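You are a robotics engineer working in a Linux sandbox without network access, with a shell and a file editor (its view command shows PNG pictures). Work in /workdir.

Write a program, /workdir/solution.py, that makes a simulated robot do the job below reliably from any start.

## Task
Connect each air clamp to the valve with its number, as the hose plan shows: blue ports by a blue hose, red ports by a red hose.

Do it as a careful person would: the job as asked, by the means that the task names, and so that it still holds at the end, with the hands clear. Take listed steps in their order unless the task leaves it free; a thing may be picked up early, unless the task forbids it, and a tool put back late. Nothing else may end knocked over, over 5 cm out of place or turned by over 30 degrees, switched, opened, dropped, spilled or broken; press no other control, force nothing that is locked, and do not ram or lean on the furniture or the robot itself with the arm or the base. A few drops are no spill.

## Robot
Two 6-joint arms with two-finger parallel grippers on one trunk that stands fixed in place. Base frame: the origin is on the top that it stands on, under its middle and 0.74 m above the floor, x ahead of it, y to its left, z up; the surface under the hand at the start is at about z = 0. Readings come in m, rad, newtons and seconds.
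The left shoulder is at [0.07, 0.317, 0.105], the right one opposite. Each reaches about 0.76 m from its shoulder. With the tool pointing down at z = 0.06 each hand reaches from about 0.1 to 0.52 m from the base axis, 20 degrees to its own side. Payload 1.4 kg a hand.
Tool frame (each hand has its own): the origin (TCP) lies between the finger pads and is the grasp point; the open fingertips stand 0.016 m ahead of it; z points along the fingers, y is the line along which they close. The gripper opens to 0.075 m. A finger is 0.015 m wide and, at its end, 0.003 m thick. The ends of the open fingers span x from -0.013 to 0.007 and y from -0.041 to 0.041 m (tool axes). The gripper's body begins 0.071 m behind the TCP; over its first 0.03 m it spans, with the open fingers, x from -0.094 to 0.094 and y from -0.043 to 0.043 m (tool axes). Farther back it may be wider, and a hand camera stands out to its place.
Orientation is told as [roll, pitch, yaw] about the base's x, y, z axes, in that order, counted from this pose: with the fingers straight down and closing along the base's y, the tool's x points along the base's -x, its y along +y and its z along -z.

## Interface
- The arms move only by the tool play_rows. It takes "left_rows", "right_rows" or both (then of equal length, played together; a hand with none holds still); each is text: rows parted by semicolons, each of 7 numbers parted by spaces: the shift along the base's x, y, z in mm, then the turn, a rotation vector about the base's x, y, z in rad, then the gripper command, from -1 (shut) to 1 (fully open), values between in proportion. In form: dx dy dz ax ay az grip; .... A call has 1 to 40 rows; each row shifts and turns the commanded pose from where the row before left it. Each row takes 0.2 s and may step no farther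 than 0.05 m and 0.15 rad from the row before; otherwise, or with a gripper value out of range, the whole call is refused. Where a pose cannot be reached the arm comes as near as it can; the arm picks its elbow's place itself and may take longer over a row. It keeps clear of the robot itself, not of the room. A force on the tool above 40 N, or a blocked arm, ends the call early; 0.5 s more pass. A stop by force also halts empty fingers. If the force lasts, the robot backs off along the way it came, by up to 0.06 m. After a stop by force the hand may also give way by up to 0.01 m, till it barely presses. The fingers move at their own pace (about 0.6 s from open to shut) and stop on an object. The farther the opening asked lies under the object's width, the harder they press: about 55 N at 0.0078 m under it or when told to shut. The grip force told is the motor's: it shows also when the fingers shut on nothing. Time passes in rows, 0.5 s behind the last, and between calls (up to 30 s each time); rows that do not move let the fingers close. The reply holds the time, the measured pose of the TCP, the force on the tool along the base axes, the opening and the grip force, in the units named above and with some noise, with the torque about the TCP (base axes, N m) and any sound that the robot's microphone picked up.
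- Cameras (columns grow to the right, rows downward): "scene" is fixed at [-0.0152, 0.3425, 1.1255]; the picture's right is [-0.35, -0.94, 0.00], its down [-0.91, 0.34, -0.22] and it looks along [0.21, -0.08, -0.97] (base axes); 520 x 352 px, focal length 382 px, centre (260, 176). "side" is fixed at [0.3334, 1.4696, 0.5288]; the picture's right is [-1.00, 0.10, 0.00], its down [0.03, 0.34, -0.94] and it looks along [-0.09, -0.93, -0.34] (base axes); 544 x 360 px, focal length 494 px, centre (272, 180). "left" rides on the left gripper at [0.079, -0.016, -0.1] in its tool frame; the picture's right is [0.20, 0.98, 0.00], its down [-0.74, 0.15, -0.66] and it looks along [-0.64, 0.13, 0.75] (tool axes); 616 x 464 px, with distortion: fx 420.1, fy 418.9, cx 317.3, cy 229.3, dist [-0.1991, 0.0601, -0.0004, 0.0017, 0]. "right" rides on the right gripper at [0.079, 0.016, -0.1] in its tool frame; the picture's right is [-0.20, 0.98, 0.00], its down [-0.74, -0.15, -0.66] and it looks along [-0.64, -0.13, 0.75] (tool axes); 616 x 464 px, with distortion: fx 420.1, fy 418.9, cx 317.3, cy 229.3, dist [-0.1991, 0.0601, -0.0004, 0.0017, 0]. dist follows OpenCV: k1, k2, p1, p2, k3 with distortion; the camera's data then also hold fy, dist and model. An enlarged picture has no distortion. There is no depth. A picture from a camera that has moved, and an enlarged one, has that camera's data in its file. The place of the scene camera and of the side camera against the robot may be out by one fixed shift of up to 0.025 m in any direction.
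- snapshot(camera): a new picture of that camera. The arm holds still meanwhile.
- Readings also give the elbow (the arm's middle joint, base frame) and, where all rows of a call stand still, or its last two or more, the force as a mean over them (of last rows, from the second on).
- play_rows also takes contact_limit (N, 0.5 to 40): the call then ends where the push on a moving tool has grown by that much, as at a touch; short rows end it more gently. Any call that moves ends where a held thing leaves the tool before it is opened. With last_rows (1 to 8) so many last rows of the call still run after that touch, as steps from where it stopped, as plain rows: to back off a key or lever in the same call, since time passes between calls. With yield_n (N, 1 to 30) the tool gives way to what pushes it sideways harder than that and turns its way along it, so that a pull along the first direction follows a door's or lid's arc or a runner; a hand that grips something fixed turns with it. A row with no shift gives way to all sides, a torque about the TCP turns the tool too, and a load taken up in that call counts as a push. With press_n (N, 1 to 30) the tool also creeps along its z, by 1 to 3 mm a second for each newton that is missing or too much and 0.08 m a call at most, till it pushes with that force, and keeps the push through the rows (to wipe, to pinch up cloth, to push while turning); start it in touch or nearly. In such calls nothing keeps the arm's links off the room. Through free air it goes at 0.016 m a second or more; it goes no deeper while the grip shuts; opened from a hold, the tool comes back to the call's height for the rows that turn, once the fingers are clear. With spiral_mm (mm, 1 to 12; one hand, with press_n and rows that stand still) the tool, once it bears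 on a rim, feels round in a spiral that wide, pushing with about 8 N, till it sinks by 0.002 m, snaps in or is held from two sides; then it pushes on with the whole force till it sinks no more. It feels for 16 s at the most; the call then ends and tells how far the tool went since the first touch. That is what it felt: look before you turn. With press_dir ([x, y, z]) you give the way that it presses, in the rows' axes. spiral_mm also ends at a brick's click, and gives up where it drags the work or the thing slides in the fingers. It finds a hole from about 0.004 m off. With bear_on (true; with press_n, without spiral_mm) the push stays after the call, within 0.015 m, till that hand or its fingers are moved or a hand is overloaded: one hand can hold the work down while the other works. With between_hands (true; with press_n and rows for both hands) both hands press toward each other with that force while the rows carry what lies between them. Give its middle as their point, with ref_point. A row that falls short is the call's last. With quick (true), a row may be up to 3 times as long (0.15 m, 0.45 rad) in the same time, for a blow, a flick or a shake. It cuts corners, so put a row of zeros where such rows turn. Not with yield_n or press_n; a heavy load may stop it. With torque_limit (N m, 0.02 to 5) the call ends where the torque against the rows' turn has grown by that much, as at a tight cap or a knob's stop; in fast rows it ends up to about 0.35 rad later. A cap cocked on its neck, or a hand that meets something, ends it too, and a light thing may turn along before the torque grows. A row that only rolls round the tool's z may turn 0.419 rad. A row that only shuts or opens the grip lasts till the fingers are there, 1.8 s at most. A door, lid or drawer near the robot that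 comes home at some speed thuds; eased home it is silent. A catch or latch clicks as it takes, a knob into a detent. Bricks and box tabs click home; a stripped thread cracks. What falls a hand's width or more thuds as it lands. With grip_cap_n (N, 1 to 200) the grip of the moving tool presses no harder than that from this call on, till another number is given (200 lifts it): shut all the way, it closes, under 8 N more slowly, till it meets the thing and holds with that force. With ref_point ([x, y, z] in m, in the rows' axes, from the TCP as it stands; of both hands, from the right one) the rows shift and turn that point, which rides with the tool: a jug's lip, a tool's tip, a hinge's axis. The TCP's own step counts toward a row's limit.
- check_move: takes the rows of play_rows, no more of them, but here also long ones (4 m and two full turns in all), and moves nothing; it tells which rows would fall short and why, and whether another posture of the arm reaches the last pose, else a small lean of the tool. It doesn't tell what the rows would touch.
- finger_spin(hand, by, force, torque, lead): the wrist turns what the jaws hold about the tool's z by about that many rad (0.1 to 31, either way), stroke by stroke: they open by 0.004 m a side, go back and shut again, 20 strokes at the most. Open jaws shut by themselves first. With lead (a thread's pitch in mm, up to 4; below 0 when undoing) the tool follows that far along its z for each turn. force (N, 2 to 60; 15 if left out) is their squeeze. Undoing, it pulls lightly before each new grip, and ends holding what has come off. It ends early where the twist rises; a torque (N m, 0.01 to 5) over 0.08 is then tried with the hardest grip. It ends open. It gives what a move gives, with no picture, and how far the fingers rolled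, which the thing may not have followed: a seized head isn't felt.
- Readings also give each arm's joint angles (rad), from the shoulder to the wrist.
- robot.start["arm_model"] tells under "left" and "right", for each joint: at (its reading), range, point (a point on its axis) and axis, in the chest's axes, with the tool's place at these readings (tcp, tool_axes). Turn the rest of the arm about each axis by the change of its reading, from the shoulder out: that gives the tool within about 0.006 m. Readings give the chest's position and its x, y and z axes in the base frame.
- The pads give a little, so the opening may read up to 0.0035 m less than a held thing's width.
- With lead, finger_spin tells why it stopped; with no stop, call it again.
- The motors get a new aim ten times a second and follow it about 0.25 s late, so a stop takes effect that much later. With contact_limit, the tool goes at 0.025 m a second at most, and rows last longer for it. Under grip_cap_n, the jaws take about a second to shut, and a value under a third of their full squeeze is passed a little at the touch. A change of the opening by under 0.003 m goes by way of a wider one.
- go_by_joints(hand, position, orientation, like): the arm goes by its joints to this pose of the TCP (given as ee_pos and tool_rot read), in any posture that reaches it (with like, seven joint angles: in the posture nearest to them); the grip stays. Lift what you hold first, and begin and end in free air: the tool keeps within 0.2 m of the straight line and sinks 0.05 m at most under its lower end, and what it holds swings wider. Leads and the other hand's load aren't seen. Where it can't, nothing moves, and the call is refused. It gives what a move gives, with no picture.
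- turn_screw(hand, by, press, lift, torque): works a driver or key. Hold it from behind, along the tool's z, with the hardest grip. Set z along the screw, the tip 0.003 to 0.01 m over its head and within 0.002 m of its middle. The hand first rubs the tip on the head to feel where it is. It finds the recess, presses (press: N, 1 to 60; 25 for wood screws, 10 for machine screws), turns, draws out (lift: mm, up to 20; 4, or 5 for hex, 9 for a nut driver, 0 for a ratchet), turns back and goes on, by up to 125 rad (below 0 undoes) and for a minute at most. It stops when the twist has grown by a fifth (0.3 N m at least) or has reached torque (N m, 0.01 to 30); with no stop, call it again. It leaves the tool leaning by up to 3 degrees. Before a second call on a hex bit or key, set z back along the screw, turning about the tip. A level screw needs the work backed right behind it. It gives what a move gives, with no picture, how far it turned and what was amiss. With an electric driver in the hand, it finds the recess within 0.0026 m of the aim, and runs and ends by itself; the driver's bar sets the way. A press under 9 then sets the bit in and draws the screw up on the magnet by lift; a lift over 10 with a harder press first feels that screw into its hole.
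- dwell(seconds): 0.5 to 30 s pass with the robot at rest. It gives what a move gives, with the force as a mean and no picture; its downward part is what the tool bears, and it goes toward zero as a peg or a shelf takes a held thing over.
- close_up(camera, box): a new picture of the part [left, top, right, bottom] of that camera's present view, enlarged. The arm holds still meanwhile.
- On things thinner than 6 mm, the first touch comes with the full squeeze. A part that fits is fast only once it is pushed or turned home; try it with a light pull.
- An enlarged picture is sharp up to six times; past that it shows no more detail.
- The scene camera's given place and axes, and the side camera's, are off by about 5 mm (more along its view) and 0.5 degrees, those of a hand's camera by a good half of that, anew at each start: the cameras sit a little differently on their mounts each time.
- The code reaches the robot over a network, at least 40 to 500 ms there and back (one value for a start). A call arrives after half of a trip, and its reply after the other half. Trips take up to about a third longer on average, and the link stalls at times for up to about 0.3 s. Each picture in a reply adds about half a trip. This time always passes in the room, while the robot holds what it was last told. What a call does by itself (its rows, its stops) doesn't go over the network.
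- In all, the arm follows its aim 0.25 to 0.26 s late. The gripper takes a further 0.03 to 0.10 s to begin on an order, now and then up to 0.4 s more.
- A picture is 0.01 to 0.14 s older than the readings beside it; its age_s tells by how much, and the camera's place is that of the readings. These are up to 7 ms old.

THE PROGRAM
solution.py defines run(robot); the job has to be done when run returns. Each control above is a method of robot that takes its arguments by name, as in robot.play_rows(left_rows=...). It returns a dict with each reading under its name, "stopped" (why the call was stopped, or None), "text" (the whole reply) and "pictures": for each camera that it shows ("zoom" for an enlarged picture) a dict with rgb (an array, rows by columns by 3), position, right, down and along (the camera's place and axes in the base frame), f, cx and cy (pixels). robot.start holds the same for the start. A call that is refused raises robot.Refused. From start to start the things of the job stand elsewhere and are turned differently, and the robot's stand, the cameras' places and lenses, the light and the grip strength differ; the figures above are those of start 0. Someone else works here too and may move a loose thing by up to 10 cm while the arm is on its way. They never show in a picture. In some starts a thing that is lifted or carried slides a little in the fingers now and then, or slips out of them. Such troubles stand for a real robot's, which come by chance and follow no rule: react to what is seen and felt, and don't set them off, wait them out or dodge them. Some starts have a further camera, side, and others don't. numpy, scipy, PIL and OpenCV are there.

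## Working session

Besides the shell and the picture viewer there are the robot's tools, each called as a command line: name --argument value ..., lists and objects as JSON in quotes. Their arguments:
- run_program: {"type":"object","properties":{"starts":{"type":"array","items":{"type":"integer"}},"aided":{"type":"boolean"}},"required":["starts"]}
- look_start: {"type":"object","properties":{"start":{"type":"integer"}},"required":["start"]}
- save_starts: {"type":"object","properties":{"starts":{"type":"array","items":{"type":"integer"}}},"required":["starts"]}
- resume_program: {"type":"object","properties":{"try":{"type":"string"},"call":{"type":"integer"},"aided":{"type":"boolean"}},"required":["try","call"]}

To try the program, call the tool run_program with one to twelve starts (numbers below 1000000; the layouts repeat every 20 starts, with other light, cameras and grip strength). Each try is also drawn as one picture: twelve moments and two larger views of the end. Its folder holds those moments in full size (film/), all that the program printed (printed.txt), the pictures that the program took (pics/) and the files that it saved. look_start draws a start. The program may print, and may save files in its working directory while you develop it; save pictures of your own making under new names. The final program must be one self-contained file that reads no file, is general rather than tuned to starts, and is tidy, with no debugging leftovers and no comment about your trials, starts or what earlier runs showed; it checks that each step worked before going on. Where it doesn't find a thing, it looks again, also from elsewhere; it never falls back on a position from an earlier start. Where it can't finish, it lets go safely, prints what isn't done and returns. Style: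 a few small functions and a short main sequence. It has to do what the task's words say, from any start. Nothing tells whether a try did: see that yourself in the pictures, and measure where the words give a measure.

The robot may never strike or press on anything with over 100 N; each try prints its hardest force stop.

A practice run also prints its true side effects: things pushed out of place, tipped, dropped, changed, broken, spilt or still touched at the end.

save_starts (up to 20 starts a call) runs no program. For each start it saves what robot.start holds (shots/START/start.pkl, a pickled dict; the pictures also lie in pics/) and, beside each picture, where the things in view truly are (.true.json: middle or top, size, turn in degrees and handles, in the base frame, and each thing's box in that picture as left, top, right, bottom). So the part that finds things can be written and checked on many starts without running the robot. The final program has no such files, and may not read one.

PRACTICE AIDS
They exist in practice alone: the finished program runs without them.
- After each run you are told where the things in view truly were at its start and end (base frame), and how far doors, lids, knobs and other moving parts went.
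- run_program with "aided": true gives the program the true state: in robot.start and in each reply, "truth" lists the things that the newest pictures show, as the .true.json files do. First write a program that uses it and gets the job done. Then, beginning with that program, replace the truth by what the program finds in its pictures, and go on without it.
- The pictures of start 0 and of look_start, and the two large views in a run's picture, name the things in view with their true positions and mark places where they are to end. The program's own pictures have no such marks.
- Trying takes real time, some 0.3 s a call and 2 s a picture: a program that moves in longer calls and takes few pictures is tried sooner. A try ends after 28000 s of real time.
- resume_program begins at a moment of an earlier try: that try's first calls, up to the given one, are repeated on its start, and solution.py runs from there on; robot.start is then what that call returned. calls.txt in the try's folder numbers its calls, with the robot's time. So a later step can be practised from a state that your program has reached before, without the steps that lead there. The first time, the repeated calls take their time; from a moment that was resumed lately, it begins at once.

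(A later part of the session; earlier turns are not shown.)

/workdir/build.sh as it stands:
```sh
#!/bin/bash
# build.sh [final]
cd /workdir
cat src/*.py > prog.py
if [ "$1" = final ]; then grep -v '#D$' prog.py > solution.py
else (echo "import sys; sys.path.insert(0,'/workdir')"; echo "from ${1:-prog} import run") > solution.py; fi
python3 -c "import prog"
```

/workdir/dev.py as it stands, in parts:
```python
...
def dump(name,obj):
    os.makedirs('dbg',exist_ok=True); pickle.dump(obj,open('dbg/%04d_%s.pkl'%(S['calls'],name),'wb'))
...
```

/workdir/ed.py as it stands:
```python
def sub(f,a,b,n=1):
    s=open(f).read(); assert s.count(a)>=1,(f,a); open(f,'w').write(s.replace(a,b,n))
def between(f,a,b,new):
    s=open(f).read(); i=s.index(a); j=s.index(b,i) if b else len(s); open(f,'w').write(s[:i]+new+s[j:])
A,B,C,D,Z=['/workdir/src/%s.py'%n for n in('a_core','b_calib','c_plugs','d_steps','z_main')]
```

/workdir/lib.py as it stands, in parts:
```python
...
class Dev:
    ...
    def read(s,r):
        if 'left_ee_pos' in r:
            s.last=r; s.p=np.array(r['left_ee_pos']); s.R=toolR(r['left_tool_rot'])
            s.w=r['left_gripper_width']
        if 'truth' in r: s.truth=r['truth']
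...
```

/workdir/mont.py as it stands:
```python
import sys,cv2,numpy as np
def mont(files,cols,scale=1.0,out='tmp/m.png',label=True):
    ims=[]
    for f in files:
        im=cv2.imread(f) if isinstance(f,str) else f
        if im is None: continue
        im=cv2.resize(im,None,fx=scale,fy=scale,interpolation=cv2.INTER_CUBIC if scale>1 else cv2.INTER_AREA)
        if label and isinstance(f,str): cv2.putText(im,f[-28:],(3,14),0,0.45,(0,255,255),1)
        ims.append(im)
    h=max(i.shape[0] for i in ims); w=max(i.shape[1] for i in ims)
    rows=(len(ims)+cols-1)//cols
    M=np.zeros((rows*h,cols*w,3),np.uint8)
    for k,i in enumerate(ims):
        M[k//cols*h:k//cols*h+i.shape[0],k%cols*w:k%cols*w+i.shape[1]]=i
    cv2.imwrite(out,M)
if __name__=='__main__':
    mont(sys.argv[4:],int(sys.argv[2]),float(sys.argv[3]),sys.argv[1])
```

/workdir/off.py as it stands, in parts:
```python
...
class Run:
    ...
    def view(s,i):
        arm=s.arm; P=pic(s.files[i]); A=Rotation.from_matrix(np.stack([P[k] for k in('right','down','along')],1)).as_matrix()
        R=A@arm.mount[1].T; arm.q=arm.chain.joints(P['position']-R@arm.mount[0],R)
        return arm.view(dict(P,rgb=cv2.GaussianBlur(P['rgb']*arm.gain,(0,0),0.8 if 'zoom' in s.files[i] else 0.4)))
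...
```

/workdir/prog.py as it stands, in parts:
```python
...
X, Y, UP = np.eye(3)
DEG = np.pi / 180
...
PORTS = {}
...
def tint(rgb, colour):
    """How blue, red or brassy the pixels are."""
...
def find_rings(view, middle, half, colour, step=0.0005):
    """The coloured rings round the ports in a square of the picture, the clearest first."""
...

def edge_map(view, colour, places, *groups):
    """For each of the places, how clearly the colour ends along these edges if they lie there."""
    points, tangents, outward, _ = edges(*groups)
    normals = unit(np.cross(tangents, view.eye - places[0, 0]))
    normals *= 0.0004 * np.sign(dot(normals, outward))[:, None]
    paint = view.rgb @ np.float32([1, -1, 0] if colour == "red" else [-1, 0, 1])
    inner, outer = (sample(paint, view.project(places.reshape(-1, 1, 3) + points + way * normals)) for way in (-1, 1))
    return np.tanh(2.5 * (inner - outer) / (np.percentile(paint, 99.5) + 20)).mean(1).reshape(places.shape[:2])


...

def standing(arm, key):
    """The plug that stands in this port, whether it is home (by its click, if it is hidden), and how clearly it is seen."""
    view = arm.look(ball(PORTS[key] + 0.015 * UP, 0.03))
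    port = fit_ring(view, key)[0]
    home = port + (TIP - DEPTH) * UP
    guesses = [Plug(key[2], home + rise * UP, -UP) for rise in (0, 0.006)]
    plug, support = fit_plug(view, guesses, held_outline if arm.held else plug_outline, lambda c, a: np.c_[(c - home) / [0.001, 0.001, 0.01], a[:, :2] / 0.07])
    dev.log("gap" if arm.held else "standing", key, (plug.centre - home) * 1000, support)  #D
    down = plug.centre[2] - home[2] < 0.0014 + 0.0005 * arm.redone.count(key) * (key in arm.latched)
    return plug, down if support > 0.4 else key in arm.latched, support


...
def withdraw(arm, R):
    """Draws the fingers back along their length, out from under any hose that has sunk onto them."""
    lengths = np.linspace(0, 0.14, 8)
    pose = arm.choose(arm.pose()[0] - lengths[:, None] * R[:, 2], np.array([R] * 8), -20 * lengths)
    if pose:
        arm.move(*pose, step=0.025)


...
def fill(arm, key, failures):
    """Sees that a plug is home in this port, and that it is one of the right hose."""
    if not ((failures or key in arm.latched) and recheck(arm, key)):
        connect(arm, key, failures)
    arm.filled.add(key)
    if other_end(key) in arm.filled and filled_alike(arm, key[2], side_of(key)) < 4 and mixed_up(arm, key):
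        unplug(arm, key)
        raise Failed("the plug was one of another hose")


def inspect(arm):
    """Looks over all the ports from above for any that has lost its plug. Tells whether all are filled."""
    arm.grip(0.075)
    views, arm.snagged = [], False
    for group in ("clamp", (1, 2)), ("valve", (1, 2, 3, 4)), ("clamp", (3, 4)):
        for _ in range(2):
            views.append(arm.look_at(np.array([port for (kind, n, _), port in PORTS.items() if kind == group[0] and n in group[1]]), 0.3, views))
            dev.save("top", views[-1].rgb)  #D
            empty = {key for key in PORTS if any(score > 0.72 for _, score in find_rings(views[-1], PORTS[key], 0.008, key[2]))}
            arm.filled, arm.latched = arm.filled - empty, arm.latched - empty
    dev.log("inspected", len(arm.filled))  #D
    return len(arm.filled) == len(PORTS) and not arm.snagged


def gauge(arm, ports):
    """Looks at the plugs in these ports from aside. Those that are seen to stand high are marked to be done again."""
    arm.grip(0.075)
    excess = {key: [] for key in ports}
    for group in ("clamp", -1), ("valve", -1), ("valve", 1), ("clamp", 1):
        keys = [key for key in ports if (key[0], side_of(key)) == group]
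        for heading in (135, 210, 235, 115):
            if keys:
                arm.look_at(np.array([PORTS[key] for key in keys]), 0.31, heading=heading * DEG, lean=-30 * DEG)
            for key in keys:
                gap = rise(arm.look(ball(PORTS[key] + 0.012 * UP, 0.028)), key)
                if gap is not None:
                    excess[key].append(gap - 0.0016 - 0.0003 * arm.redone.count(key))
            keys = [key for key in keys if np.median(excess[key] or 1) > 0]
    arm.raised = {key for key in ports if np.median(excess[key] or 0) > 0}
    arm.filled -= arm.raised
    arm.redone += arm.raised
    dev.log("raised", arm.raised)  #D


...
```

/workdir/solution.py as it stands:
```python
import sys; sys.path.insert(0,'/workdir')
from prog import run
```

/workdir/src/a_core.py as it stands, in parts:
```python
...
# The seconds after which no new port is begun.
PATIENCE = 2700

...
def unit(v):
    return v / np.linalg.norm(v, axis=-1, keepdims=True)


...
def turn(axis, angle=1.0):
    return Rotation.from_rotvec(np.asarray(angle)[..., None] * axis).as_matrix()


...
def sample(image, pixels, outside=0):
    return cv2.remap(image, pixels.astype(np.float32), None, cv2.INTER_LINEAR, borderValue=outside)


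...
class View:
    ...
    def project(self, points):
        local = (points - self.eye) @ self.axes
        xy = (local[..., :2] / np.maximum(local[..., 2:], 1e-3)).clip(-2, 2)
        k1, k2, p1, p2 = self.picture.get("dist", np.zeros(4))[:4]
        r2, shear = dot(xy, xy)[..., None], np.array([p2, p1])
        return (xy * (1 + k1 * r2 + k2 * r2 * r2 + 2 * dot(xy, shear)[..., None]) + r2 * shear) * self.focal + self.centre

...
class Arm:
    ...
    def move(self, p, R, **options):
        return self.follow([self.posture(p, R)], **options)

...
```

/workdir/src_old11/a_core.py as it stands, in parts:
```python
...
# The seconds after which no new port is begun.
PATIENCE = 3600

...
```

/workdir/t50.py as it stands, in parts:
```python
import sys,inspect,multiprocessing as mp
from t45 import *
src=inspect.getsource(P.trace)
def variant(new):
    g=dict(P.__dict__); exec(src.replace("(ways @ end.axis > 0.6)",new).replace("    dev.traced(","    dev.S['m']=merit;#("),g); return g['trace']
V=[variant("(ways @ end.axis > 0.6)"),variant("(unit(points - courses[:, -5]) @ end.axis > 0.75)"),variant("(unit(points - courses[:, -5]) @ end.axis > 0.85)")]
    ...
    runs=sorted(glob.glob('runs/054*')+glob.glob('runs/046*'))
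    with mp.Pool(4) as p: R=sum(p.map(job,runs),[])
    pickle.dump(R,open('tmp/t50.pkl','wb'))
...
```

```bash
cd /workdir && sed -i 's/^import sys,inspect,/import sys,/; s/^src=inspect.getsource/import inspect as I; src=I.getsource/; s/mp.Pool(4)/mp.Pool(2)/' t50.py && time OMP_NUM_THREADS=1 timeout 560 python3 t50.py; ls runs/054_start284/dbg/*top* | head -6; python3 mont.py tmp/a.jpg 2 1.4 runs/054_start284/dbg/0782_top.jpg runs/054_start284/dbg/0784_top.jpg; sed -n '/^def find_rings/,/^def /p' src/b_calib.py
```

```text
238 [144, 142, 140]
046:239/0404 4 (98, -308, 55, 1.91, 0.65) (98, -308, 54, 1.91, 0.78) None
046:241/0687 6 (23, -215, 50, 2.1, 0.84) (23, -215, 50, 2.1, 0.84) None
054:226/0254 5 (-73, 207, 45, 2.21, -0.09) None None
054:226/0347 3 (-50, 262, 45, 1.79, 0.1) None None
[ 0  2  1  0  2  8 42 45 28  9  5  2]
runs/054_start284/dbg/0774_top.jpg
runs/054_start284/dbg/0776_top.jpg
runs/054_start284/dbg/0778_top.jpg
runs/054_start284/dbg/0780_top.jpg
runs/054_start284/dbg/0782_top.jpg
runs/054_start284/dbg/0784_top.jpg
def find_rings(view, middle, half, colour, step=0.0005):
    """The coloured rings round the ports in a square of the picture, the clearest first."""
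    rgb, places = view.patch(middle, half + 0.016, step)
    slope = np.gradient(cv2.GaussianBlur(tint(rgb, colour), (0, 0), 0.0005 / step), step * 1000)
    size = np.hypot(*slope)
    offset = np.mgrid[-0.016:0.016 + step / 2:step, -0.016:0.016 + step / 2:step]
    radius = np.hypot(*offset) + 1e-9
    rims = np.exp(-((radius - 0.0057) / 0.0008) ** 2) - np.exp(-((radius - 0.0115) / 0.0008) ** 2)
    score = sum(cv2.filter2D(s * size / (size ** 2 + 0.04 ** 2), -1, rims * o / radius / np.abs(rims).sum())
                for s, o in zip(slope, offset))
    peaks = np.argwhere(((score == ndimage.maximum_filter(score, 21)) & (score > 0.3))[1:-1, 1:-1]) + 1
    found = []
    for j, i in sorted(peaks, key=lambda peak: -score[tuple(peak)]):
        a, b, c = np.array([score[j, i - 1:i + 2], score[j - 1:j + 2, i], np.full(3, 0)]).T
        found.append((places[j, i] + step / 2 * (a - c) / np.minimum(a - 2 * b + c, -1e-9), score[j, i]))
    return found


def clear_rings(view, middle):
real	3m58.261s
user	6m0.958s
sys	0m2.681s
```

View /workdir/tmp/a.jpg

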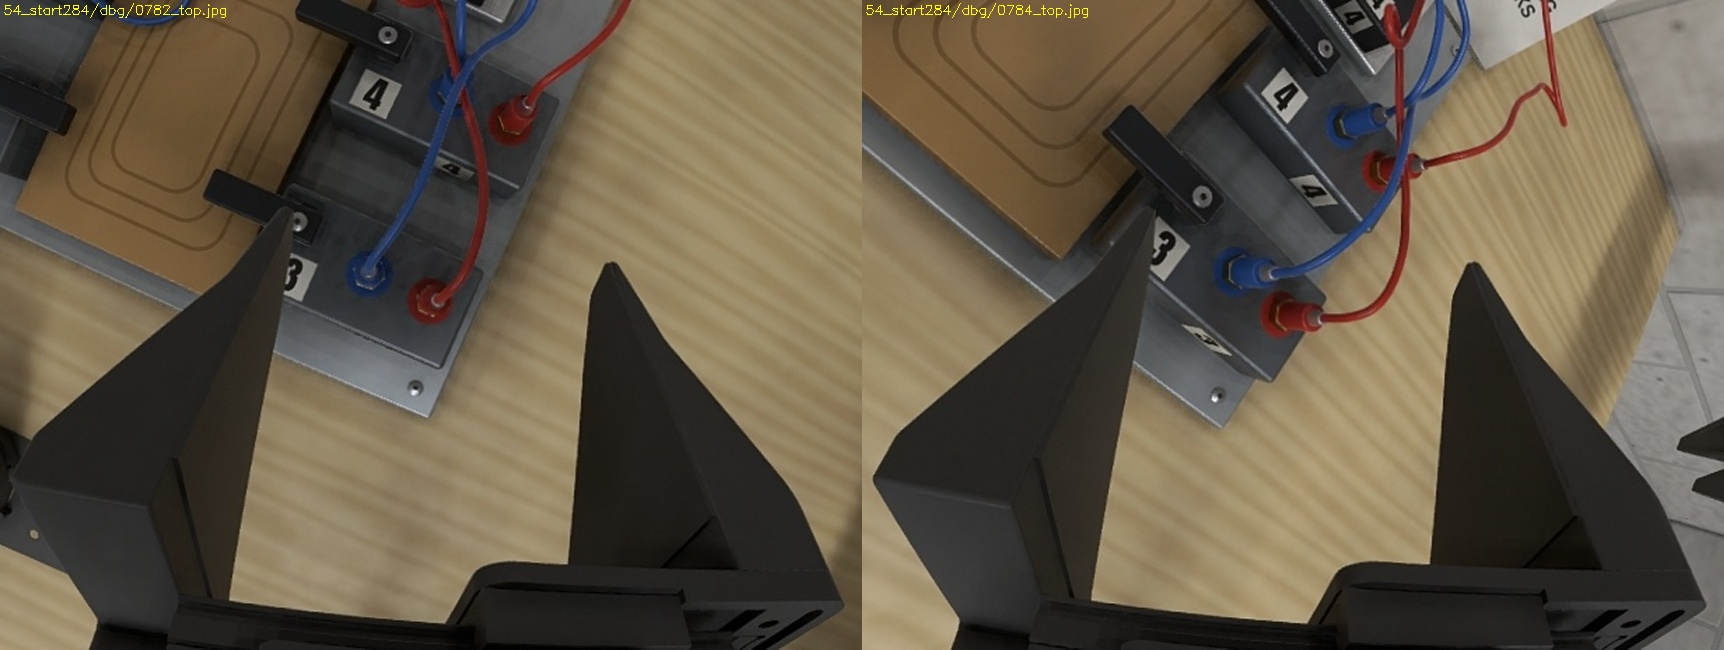

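```bash
cd /workdir && cat off.py; sed -n '/^def tint/,/^def /p' src/b_calib.py; ls runs/054_start284/pics | wc -l; ls runs/054_start284/pics | tail -3; grep -c "snapshot\|close_up" runs/054_start284/calls.txt; grep "inspected" runs/054_*/log.txt | cut -c15-70
```

```text
# offline harness for runs of the final build: rebuilds the calibration and the views from pics/
import glob,json,pickle,cv2,numpy as np,dev
from prog import *
dev.S['offline']=True; dev.log=lambda *a:None; dev.save=lambda *a:None; dev.dump=lambda *a:None
START=pickle.load(open(sorted(glob.glob('shots/*/start.pkl'))[0],'rb'))
def pic(f):
    j=json.load(open(f[:-3]+'json')); j={k:np.array(v) if isinstance(v,list) else v for k,v in j.items()}; j['rgb']=cv2.imread(f)[:,:,::-1].copy(); return j
class Run:
    def __init__(s,name):
        s.run='runs/'+name; s.files=sorted([f for f in glob.glob(s.run+'/pics/*.png') if '/000_' not in f],key=lambda f:int(f.split('/')[-1].split('_')[0]))
        class R: start=START
        s.arm=arm=Arm(R); first=pic(s.run+'/pics/000_left.png'); arm.camera=first; s.i=0
        arm.look_at=lambda *a,**k:s.next()
        calibrate(arm)
    def next(s):
        s.i+=1; return s.view(s.i-1)
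    def view(s,i):
        arm=s.arm; P=pic(s.files[i]); A=Rotation.from_matrix(np.stack([P[k] for k in('right','down','along')],1)).as_matrix()
        R=A@arm.mount[1].T; arm.q=arm.chain.joints(P['position']-R@arm.mount[0],R)
        return arm.view(dict(P,rgb=cv2.GaussianBlur(P['rgb']*arm.gain,(0,0),0.8 if 'zoom' in s.files[i] else 0.4)))
    def survey(s,I):
        arm=s.arm; arm.loose=[]; views=[]
        for i in I:
            s.i=i; survey(arm,np.array([[0,0.2*s.side,0]]),views,0)
        return views
if __name__=='__main__':
    r=Run('048_start279'); print(np.degrees(r.arm.errors[:9]),r.arm.errors[9:])
def tint(rgb, colour):
    """How blue, red or brassy the pixels are."""
    r, g, b = np.moveaxis(rgb, -1, 0)
    if colour == "blue":
        return (b - np.maximum(r, 0.9 * g)) / (b + 12)
    if colour == "red":
        return (r - np.maximum(g, b)) / (r + 12) - 0.1
    return np.minimum((g - b) / (g + 12), 1.3 * (g / (r + 1) - 0.45))


def find_rings(view, middle, half, colour, step=0.0005):
608
990_zoom.png
996_zoom.json
996_zoom.png
300
226/log.txt: 285  540.7 inspected 3
226/log.txt: 756 1445.9 inspected 7
235/log.txt: 782 1170.7 inspected 16
241/log.txt: 618  914.1 inspected 12
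241/log.txt: 846 1231.5 inspected 16
255/log.txt: 860 1310.9 inspected 16
256/log.txt: 754 1132.2 inspected 12
256/log.txt:1022 1513.0 inspected 16
273/log.txt: 593 1058.5 inspected 12
273/log.txt: 880 1571.6 inspected 14
273/log.txt:1077 1887.1 inspected 16
278/log.txt: 750 1204.8 inspected 16
279/log.txt: 775 1137.6 inspected 16
280/log.txt: 860 1253.5 inspected 16
282/log.txt: 766 1128.4 inspected 16
283/log.txt: 817 1216.2 inspected 16
284/log.txt: 784 1391.2 inspected 15
284/log.txt: 925 1659.6 inspected 15
284/log.txt: 973 1734.7 inspected 15
```

```bash
cd /workdir && cat > t51.py <<'E'
from off import *
import re,sys,multiprocessing as mp
def job(name):
    cv2.setNumThreads(1)
    r=Run(name); out=[]
    calls=[int(l.split()[0]) for l in open(r.run+'/calls.txt') if 'snapshot' in l or 'close_up' in l]
    for f in sorted(glob.glob(r.run+'/dbg/*top.jpg')):
        c=int(f.split('/')[-1][:4]); im=cv2.imread(f)
        i=min((i for i in range(len(calls)) if abs(calls[i]-c)<8 and 'left' in r.files[i]),key=lambda i:-np.corrcoef(cv2.imread(r.files[i])[::4,::4,1].ravel(),im[::4,::4,1].ravel())[0,1])
        v=r.view(i)
        for key in PORTS:
            R=find_rings(v,PORTS[key],0.008,key[2])
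            if R and R[0][1]>0.55:
                circ=turn(UP,np.arange(24)*15*DEG)@X
                t=tint(sample(v.rgb,v.project(R[0][0]+np.array([0.0035,0.0085])[:,None,None]*circ)),key[2]).mean(1)
                out.append((name[-3:],c,key[0][0]+str(key[1])+key[2][0],round(float(R[0][1]),2),round(float(t[0]),2),round(float(t[1]),2),int(np.degrees(np.arccos(unit(v.eye-PORTS[key])[2])))))
    return out
with mp.Pool(2) as p: O=sum(p.map(job,['054_start%d'%s for s in (284,273,226,241,256,283)]),[])
pickle.dump(O,open('tmp/t51.pkl','wb'))
for o in O:
    if o[0]=='284' and o[2]=='c4r': print(o)
O=np.array([o[3:] for o in O]); ratio=O[:,1]/O[:,2]
print(np.histogram2d(O[:,0],ratio.clip(-0.49,1.2),[np.arange(0.55,1.01,0.05),[-0.5,0,0.2,0.3,0.4,0.5,0.6,0.7,0.8,1.3]])[0].astype(int))
E
OMP_NUM_THREADS=1 python3 t51.py
```

```text
('284', 782, 'c4r', 0.59, 0.45, 0.52, 20)
('284', 784, 'c4r', 0.74, 0.37, 0.52, 43)
('284', 923, 'c4r', 0.62, 0.42, 0.53, 20)
('284', 925, 'c4r', 0.73, 0.2, 0.51, 45)
('284', 967, 'c4r', 0.62, -0.56, 0.01, 40)
('284', 969, 'c4r', 0.69, -0.15, 0.2, 22)
('284', 971, 'c4r', 0.96, -0.12, 0.57, 20)
('284', 973, 'c4r', 0.76, 0.19, 0.55, 33)
[[16 10  7 11 12  4 18 15 61]
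 [18  5  2  6  0  2  1 13 13]
 [ 9  2  2  2  2  2  0  0  0]
 [ 0  6  1  2  0  0  0  1  0]
 [ 1 15  2  1  1  0  0  0  0]
 [ 1 16  1  0  0  0  0  0  0]
 [ 4 13  0  0  0  0  0  0  0]
 [24  1  0  0  0  0  0  0  0]
 [ 1  0  0  0  0  0  0  0  0]]
```

```bash
cd /workdir && python3 - <<'E'
from ed import *
sub(C,"(ways @ end.axis > 0.6)","(unit(points - courses[:, -5]) @ end.axis > 0.7)")
sub(C,"def edge_map(",'''def gapes(view, key):
    """Whether this port is seen to be empty: its whole ring shows, with little colour inside."""
    circles = np.multiply.outer([0.0035, 0.0085], turn(UP, np.arange(0, 360, 15) * DEG) @ X)
    centre, score = (find_rings(view, PORTS[key], 0.008, key[2]) or [(PORTS[key], 0)])[0]
    inside, ring = tint(sample(view.rgb, view.project(centre + circles)), key[2]).mean(1)
    return score > 0.72 and inside < 0.5 * ring


def edge_map(''')
sub(Z,"""            empty = {key for key in PORTS if any(score > 0.72 for _, score in find_rings(views[-1], PORTS[key], 0.008, key[2]))}
            arm.filled, arm.latched = arm.filled - empty, arm.latched - empty
""","""            empty = {key for key in PORTS if gapes(views[-1], key)}
            arm.redone += arm.filled & empty
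            arm.filled, arm.latched = arm.filled - empty, arm.latched - empty
""")
sub(Z,"(failures or key in arm.latched)","(failures or key in arm.latched or key in arm.redone)")
E
./build.sh; grep -v "   \. " runs/054_start255/log.txt | grep -v "before\|near \|caught\|press 9\|pivot\|straight\|ring\|survey\|trace" | cut -c1-130 | awk '$2>1190' | grep -v "rise ('clamp\|rise ('valve', [124]"; echo; awk '$1>=540 && $1<=556' runs/054_start273/log.txt | cut -c1-130;  echo; awk '$1>=838 && $1<=846' runs/054_start273/log.txt | cut -c1-130; ls runs/054_start255/dbg | tail -14
```

```text
 754 1190.5 MISSED missed
 757 1192.7 held [ 0.9  0.6 15.3] phi 61 was 58 support 0.77 TRUE [0.466, 0.219, 0.092] yaw 79.0 tilt 5 | true-mine [-5.04  4.46 -
 762 1196.6 held [ 0.7  0.6 15.6] phi 60 was 61 support 0.76 TRUE [0.467, 0.215, 0.084] yaw 79.0 tilt 3 | true-mine [-5.52  3.96 -
 768 1206.5 press 16 0 0 [  6.6   0.3 -24.9] False
 769 1208.4 press 21 0 0 [  7.7   0.1 -28.1] True
 773 1212.4 standing ('valve', 3, 'blue') [-0.8   0.52  3.22] 0.55
 777 1217.1 held [ 3.   0.8 14.3] phi 51 was 55 support 0.60 TRUE [0.465, 0.218, 0.057] yaw 77.0 tilt 2 | true-mine [-5.72  6.45 -
 778 1222.0 press 16 0 0 [  4.   -1.2 -24.8] False
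 779 1223.8 press 21 0 0 [  4.9  -1.2 -27. ] False
 780 1225.3 FORCESTOP sed its limit at 43 N (the readings are from after the stop); the commanded pose is now the measured one ins
 780 1225.3 press 24 -2 0 [ -3.4  -0.7 -13.7] False
 781 1225.3 gap ('valve', 3, 'blue') [ 2.09  1.1  -1.78] 0.40
 784 1228.4 standing ('valve', 3, 'blue') [2.78 0.1  1.24] 0.64
 795 1237.9 rise ('valve', 3, 'red') 0.50 0.93 0.75
 797 1237.9 rise ('valve', 3, 'blue') 1.75 0.72 0.74
 801 1242.4 rise ('valve', 3, 'blue') 1.75 0.51 0.81
 804 1244.7 rise ('valve', 3, 'blue') 2.25 0.53 0.78
 807 1249.5 rise ('valve', 3, 'blue') 2.50 0.73 0.54
 829 1266.2 raised {('valve', 3, 'blue')}
 829 1266.2 ===== ('valve', 3, 'blue')
 831 1271.4 standing ('valve', 3, 'blue') [-0.67 -0.14  2.08] 0.44
 835 1276.2 held [ 3.1  0.8 16.2] phi 51 was 45 support 0.46 TRUE [0.465, 0.218, 0.058] yaw 76.0 tilt 2 | true-mine [-4.63  4.85 -
 836 1280.6 press 16 0 0 [  1.8   0.7 -23.1] False
 837 1282.2 press 21 0 0 [  2.7   0.6 -24.9] False
 838 1283.6 FORCESTOP sed its limit at 40 N (the readings are from after the stop); the commanded pose is now the measured one fil
 838 1283.6 press 24 -2 0 [ -4.6   0.7 -13.7] False
 839 1283.6 gap ('valve', 3, 'blue') [0. 0. 0.] 0.00
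 842 1286.3 standing ('valve', 3, 'blue') [-0.85 -0.21  1.61] 0.48
 847 1292.2 rise ('valve', 3, 'blue') 1.50 0.54 0.77
 847 1292.2 raised set()
 860 1310.9 inspected 16

 540  973.6 lying [ 131.5 -212.2    7.1] [0.12 0.89 0.44] 0.73 1 TRUE [0.466, 0.282, 0.055] yaw -10.0 tilt 0 | true-mine [  1.6 24
 540  973.6 reseat [ 9.76  3.26 -3.  ]
 541  976.8    . 8 p [ 122.5 -222.2   19.9] h50 b32 F [-5.7, 0.4, 7.9] M [-0.11, -0.02, -0.03] w27.5 g0   
 542  978.0    . 1 p [ 124.5 -220.2   22.9] h50 b34 F [-0.6, -0.5, 1.8] M [-0.01, -0.02, -0.02] w27.8 g0 {'contact_limit': 6} stop
 543  979.6    . 1 p [ 125.5 -219.7   23.1] h50 b35 F [0.3, -3.5, 1.6] M [-0.01, -0.03, 0.0] w27.8 g0 {'contact_limit': 9} stopped
 544  981.1    . 1 p [ 125.4 -219.7   19. ] h50 b34 F [-3.1, -2.7, 10.4] M [-0.12, 0.03, -0.03] w27.8 g0 {'contact_limit': 12}  
 545  982.3    . 1 p [ 128.8 -224.1   16.8] h50 b33 F [-3.9, -3.1, 10.1] M [-0.04, 0.09, 0.04] w0.1 g41 {'grip_cap_n': 200}  
 545  982.3 FAILED ('clamp', 3, 'red') the fingers did not close on the plug
 548  984.4    . 1 p [ 135.  -229.9   17.5] h49 b33 F [0.0, -3.2, 8.6] M [0.01, 0.14, 0.05] w29.3 g0 {'grip_cap_n': 200}  
 549  985.9    . 3 p [ 123.3 -222.3   42.6] h50 b31 F [-0.6, 1.6, -1.8] M [-0.01, -0.03, 0.01] w30.1 g0   
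 549  985.9 ===== ('clamp', 3, 'red')
 550  989.9    . 16 p [ -63.  -122.   110.1] h55 b-45 F [0.5, 0.5, 0.3] M [0.0, -0.04, -0.02] w26.0 g0   
 551  989.9 standing ('clamp', 3, 'red') [ 0.04  0.01 -2.53] 0.05
 552  991.6    . 1 p [ -54.9 -111.7  123.9] h55 b-45 F [-2.3, -0.6, -1.7] M [0.0, 0.01, -0.04] w26.0 g0   
 553  993.0    . 1 p [ -55.3 -111.6  123.5] h55 b-45 F [0.1, -0.7, 0.1] M [-0.02, 0.03, -0.01] w75.0 g0   
 554  997.0    . 15 p [  69.6 -254.   216.1] h16 b39 F [-2.7, 3.3, -2.4] M [-0.05, -0.01, 0.01] w75.0 g0   heard: pop
 555  997.0 survey r(188,-250,8)40
 556 1000.9    . 9 p [ 181.6 -254.9   56.6] h35 b34 F [-2.8, 3.5, -0.2] M [0.03, -0.05, 0.01] w36.0 g0   

 838 1500.4    . 3 p [136.2 -35.8  65.5] h226 b-51 F [0.5, 0.1, 1.0] M [0.11, -0.12, 0.02] w12.3 g53   
 839 1502.4    . 1 p [133.8 -36.9  63.4] h225 b-50 F [1.7, -0.7, 0.4] M [-0.06, -0.01, 0.0] w24.2 g0 {'grip_cap_n': 200}  
 840 1504.4    . 3 p [107.7 -63.7  94.4] h225 b-50 F [1.7, 0.0, -1.4] M [0.14, -0.14, -0.01] w25.9 g0   
 841 1504.4 standing ('valve', 3, 'red') [-0.18 -1.54 -0.05] 0.55
 842 1506.8    . 5 p [  52.3 -113.7  176. ] h226 b-55 F [4.6, 11.4, -18.5] M [1.37, -1.32, 0.12] w25.9 g0   
 842 1506.8 ===== ('clamp', 3, 'blue')
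 843 1508.2    . 1 p [  52.7 -114.2  176.6] h226 b-56 F [8.3, 3.7, -13.7] M [1.2, -1.14, 0.11] w74.9 g0   
 844 1511.9    . 13 p [-151.8 -228.3  202.8] h241 b35 F [1.7, -0.6, 1.2] M [0.01, -0.01, -0.02] w74.9 g0   heard: pop, thud
 845 1511.9 survey b(-186,-195,8)80 b(-226,-190,8)80
 846 1519.0    . 27 p [-187.2 -206.8   53.9] h80 b32 F [-1.2, 1.7, -0.8] M [-0.01, -0.04, -0.01] w36.1 g0   
0835_held.pkl
0839_fit.jpg
0839_ring.jpg
0842_fit.jpg
0842_ring.jpg
0847_rise.jpg
0850_top.jpg
0852_top.jpg
0854_top.jpg
0856_top.jpg
0858_top.jpg
0860_top.jpg
0863_sideW.jpg
0864_sceneW.jpg
```

```bash
cd /workdir && grep -h "rise ('clamp', 1, 'red\|standing ('clamp', 1, 'red" runs/054_start241/log.txt; grep -h " rise " runs/054_*/log.txt | awk '{print $7}' | sort -n | uniq -c | tr '\n' ' '; d=runs/054_start255/dbg; python3 mont.py tmp/a.jpg 3 0.8 $d/0797_rise.jpg $d/0801_rise.jpg $d/0804_rise.jpg $d/0807_rise.jpg $d/0842_fit.jpg $d/0847_rise.jpg; python3 - <<'E'
import glob,re,numpy as np
# force and moment at the end of each withdrawal
out=[]
for f in sorted(glob.glob('runs/054*/log.txt')+glob.glob('runs/04[56]*/log.txt')):
    L=open(f).read().split('\n')
    for i,l in enumerate(L[:-8]):
        if ' standing ' in l and '   . ' in L[i+1] and ' w2' in L[i+1]:
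            F=eval(re.search(r'F (\[.*?\])',L[i+1]).group(1)); M=eval(re.search(r'M (\[.*?\])',L[i+1]).group(1))
            nxt=[x for x in L[i+1:i+9] if '   . ' in x][:4]
            out.append((f[5:17],l.split()[0],l[21:40],round(np.linalg.norm(F),1),round(np.linalg.norm(M),2),any('pop' in x or 'passed its' in x for x in nxt)))
print(len(out))
for o in out:
    if o[3]>8 or o[4]>0.4 or o[5]: print(*o)
E
```

```text
  52   78.5 standing ('clamp', 1, 'red') [ 0.03 -0.24 -0.1 ] 0.60
 798 1171.3 rise ('clamp', 1, 'red') 3.25 0.88 0.78
 804 1176.5 rise ('clamp', 1, 'red') 3.00 0.58 0.55
 807 1179.0 rise ('clamp', 1, 'red') 3.00 0.63 0.57
 810 1184.2 rise ('clamp', 1, 'red') 2.75 0.93 0.85
 812 1188.5 standing ('clamp', 1, 'red') [1.2  0.35 1.9 ] 0.28
 828 1207.5 standing ('clamp', 1, 'red') [ 0.34 -0.96 -0.3 ] 0.39
 833 1213.1 rise ('clamp', 1, 'red') 0.25 0.90 0.75
      4 -1.00       7 -0.75      11 -0.50      20 -0.25      36 0.00      42 0.25      36 0.50      16 0.75       9 1.00       3 1.25       4 1.50       2 1.75       5 2.25       1 2.50       1 2.75       2 3.00       1 3.25       1 5.00       1 6.25       1 6.75 448
046_start241 1155 ('valve', 3, 'blue' 1.3 0.02 True
046_start256 711 ('valve', 4, 'red') 5.4 0.54 True
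054_start273 551 ('clamp', 3, 'red') 2.9 0.04 True
054_start273 841 ('valve', 3, 'red') 22.2 1.91 True
```

View /workdir/tmp/a.jpg

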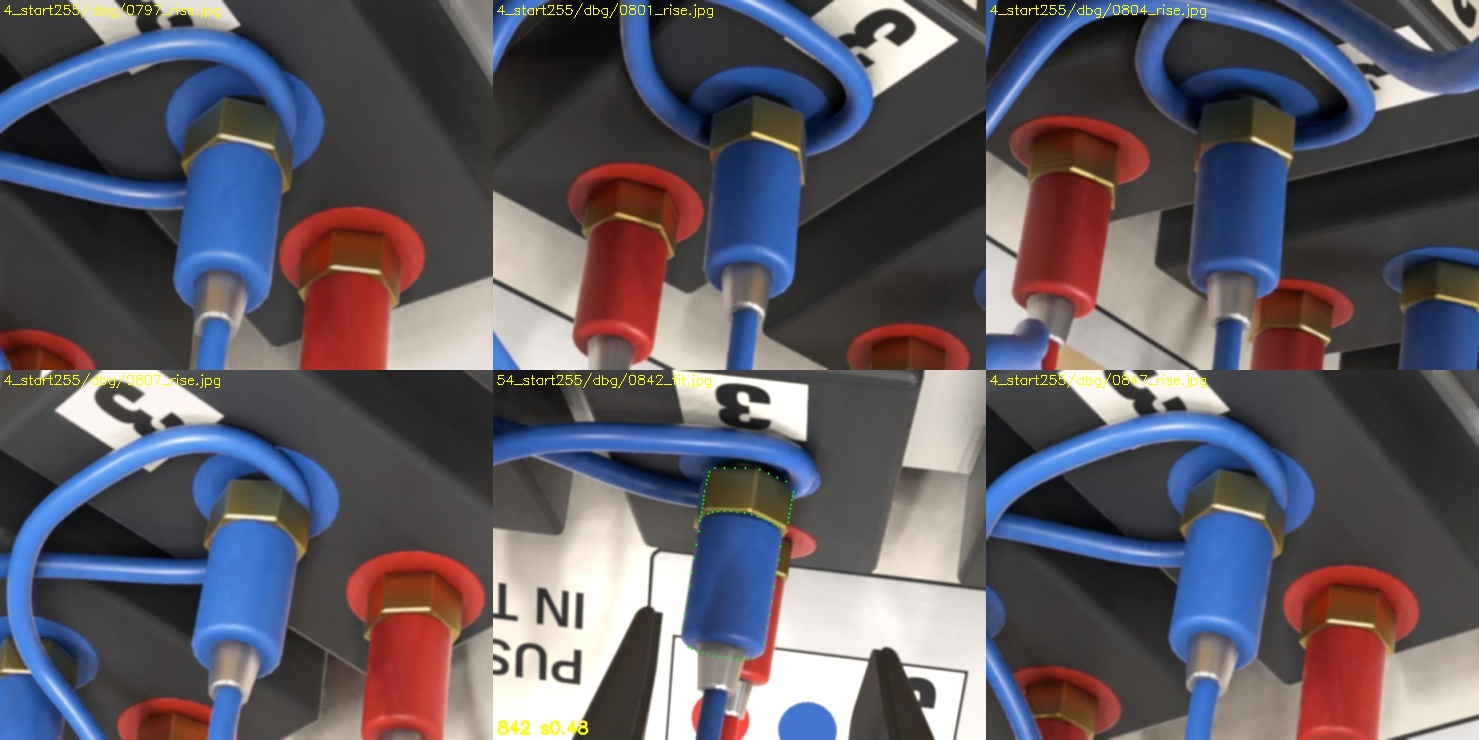

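```bash
cd /workdir && python3 - <<'E'
from ed import *
sub(A,'PATIENCE = 2700','PATIENCE = 3600')
sub(D,'def standing(arm, key):','''def slack(arm, key):
    """How much higher than others a plug may stand that has clicked in and has been done over more than once."""
    return 0.0004 * max(arm.redone.count(key) - 1, 0) * (key in arm.latched)


def standing(arm, key):''')
sub(D,'0.0014 + 0.0005 * arm.redone.count(key) * (key in arm.latched)','0.0014 + slack(arm, key)')
sub(Z,'gap - 0.0016 - 0.0003 * arm.redone.count(key)','gap - 0.0016 - slack(arm, key)')
sub(Z,'if np.median(excess[key] or 1) > 0]','if np.median(excess[key] or 1) > 0 or key in arm.redone]')
sub(D,'arm.move(*pose, step=0.025)','arm.move(*pose, step=0.018)')
E
./build.sh final && grep -n "dev\b\|#D\|open(" solution.py; python3 -m pyflakes solution.py 2>&1 | head; wc -l solution.py; cp solution.py tmp/final_v2.py; cp -r src src_old12; cd /tmp && python3 -c "
import importlib.util as u; s=u.spec_from_file_location('s','/workdir/solution.py'); m=u.module_from_spec(s); s.loader.exec_module(m); print('ok')"; cd /workdir; python3 - <<'E'
from off import *
r=Run('054_start284'); calls=[int(l.split()[0]) for l in open(r.run+'/calls.txt') if 'snapshot' in l or 'close_up' in l]
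for c in (10,12,782,784,925,971,973):
    v=r.view(calls.index(c)); print(c,[k[0][0]+str(k[1])+k[2][0] for k in PORTS if gapes(v,k)])
E
```

```text
python3.13: No module named pyflakes
1288 solution.py
ok
10 ['v2b', 'v2r', 'v3b', 'c3b', 'v3r', 'c3r', 'v4b', 'c4b', 'c4r']
12 ['v3b', 'c3b', 'v3r', 'v4b', 'c4b', 'v4r', 'c4r']
782 []
784 []
925 ['c4r']
971 ['c4r']
973 ['c4r']
```

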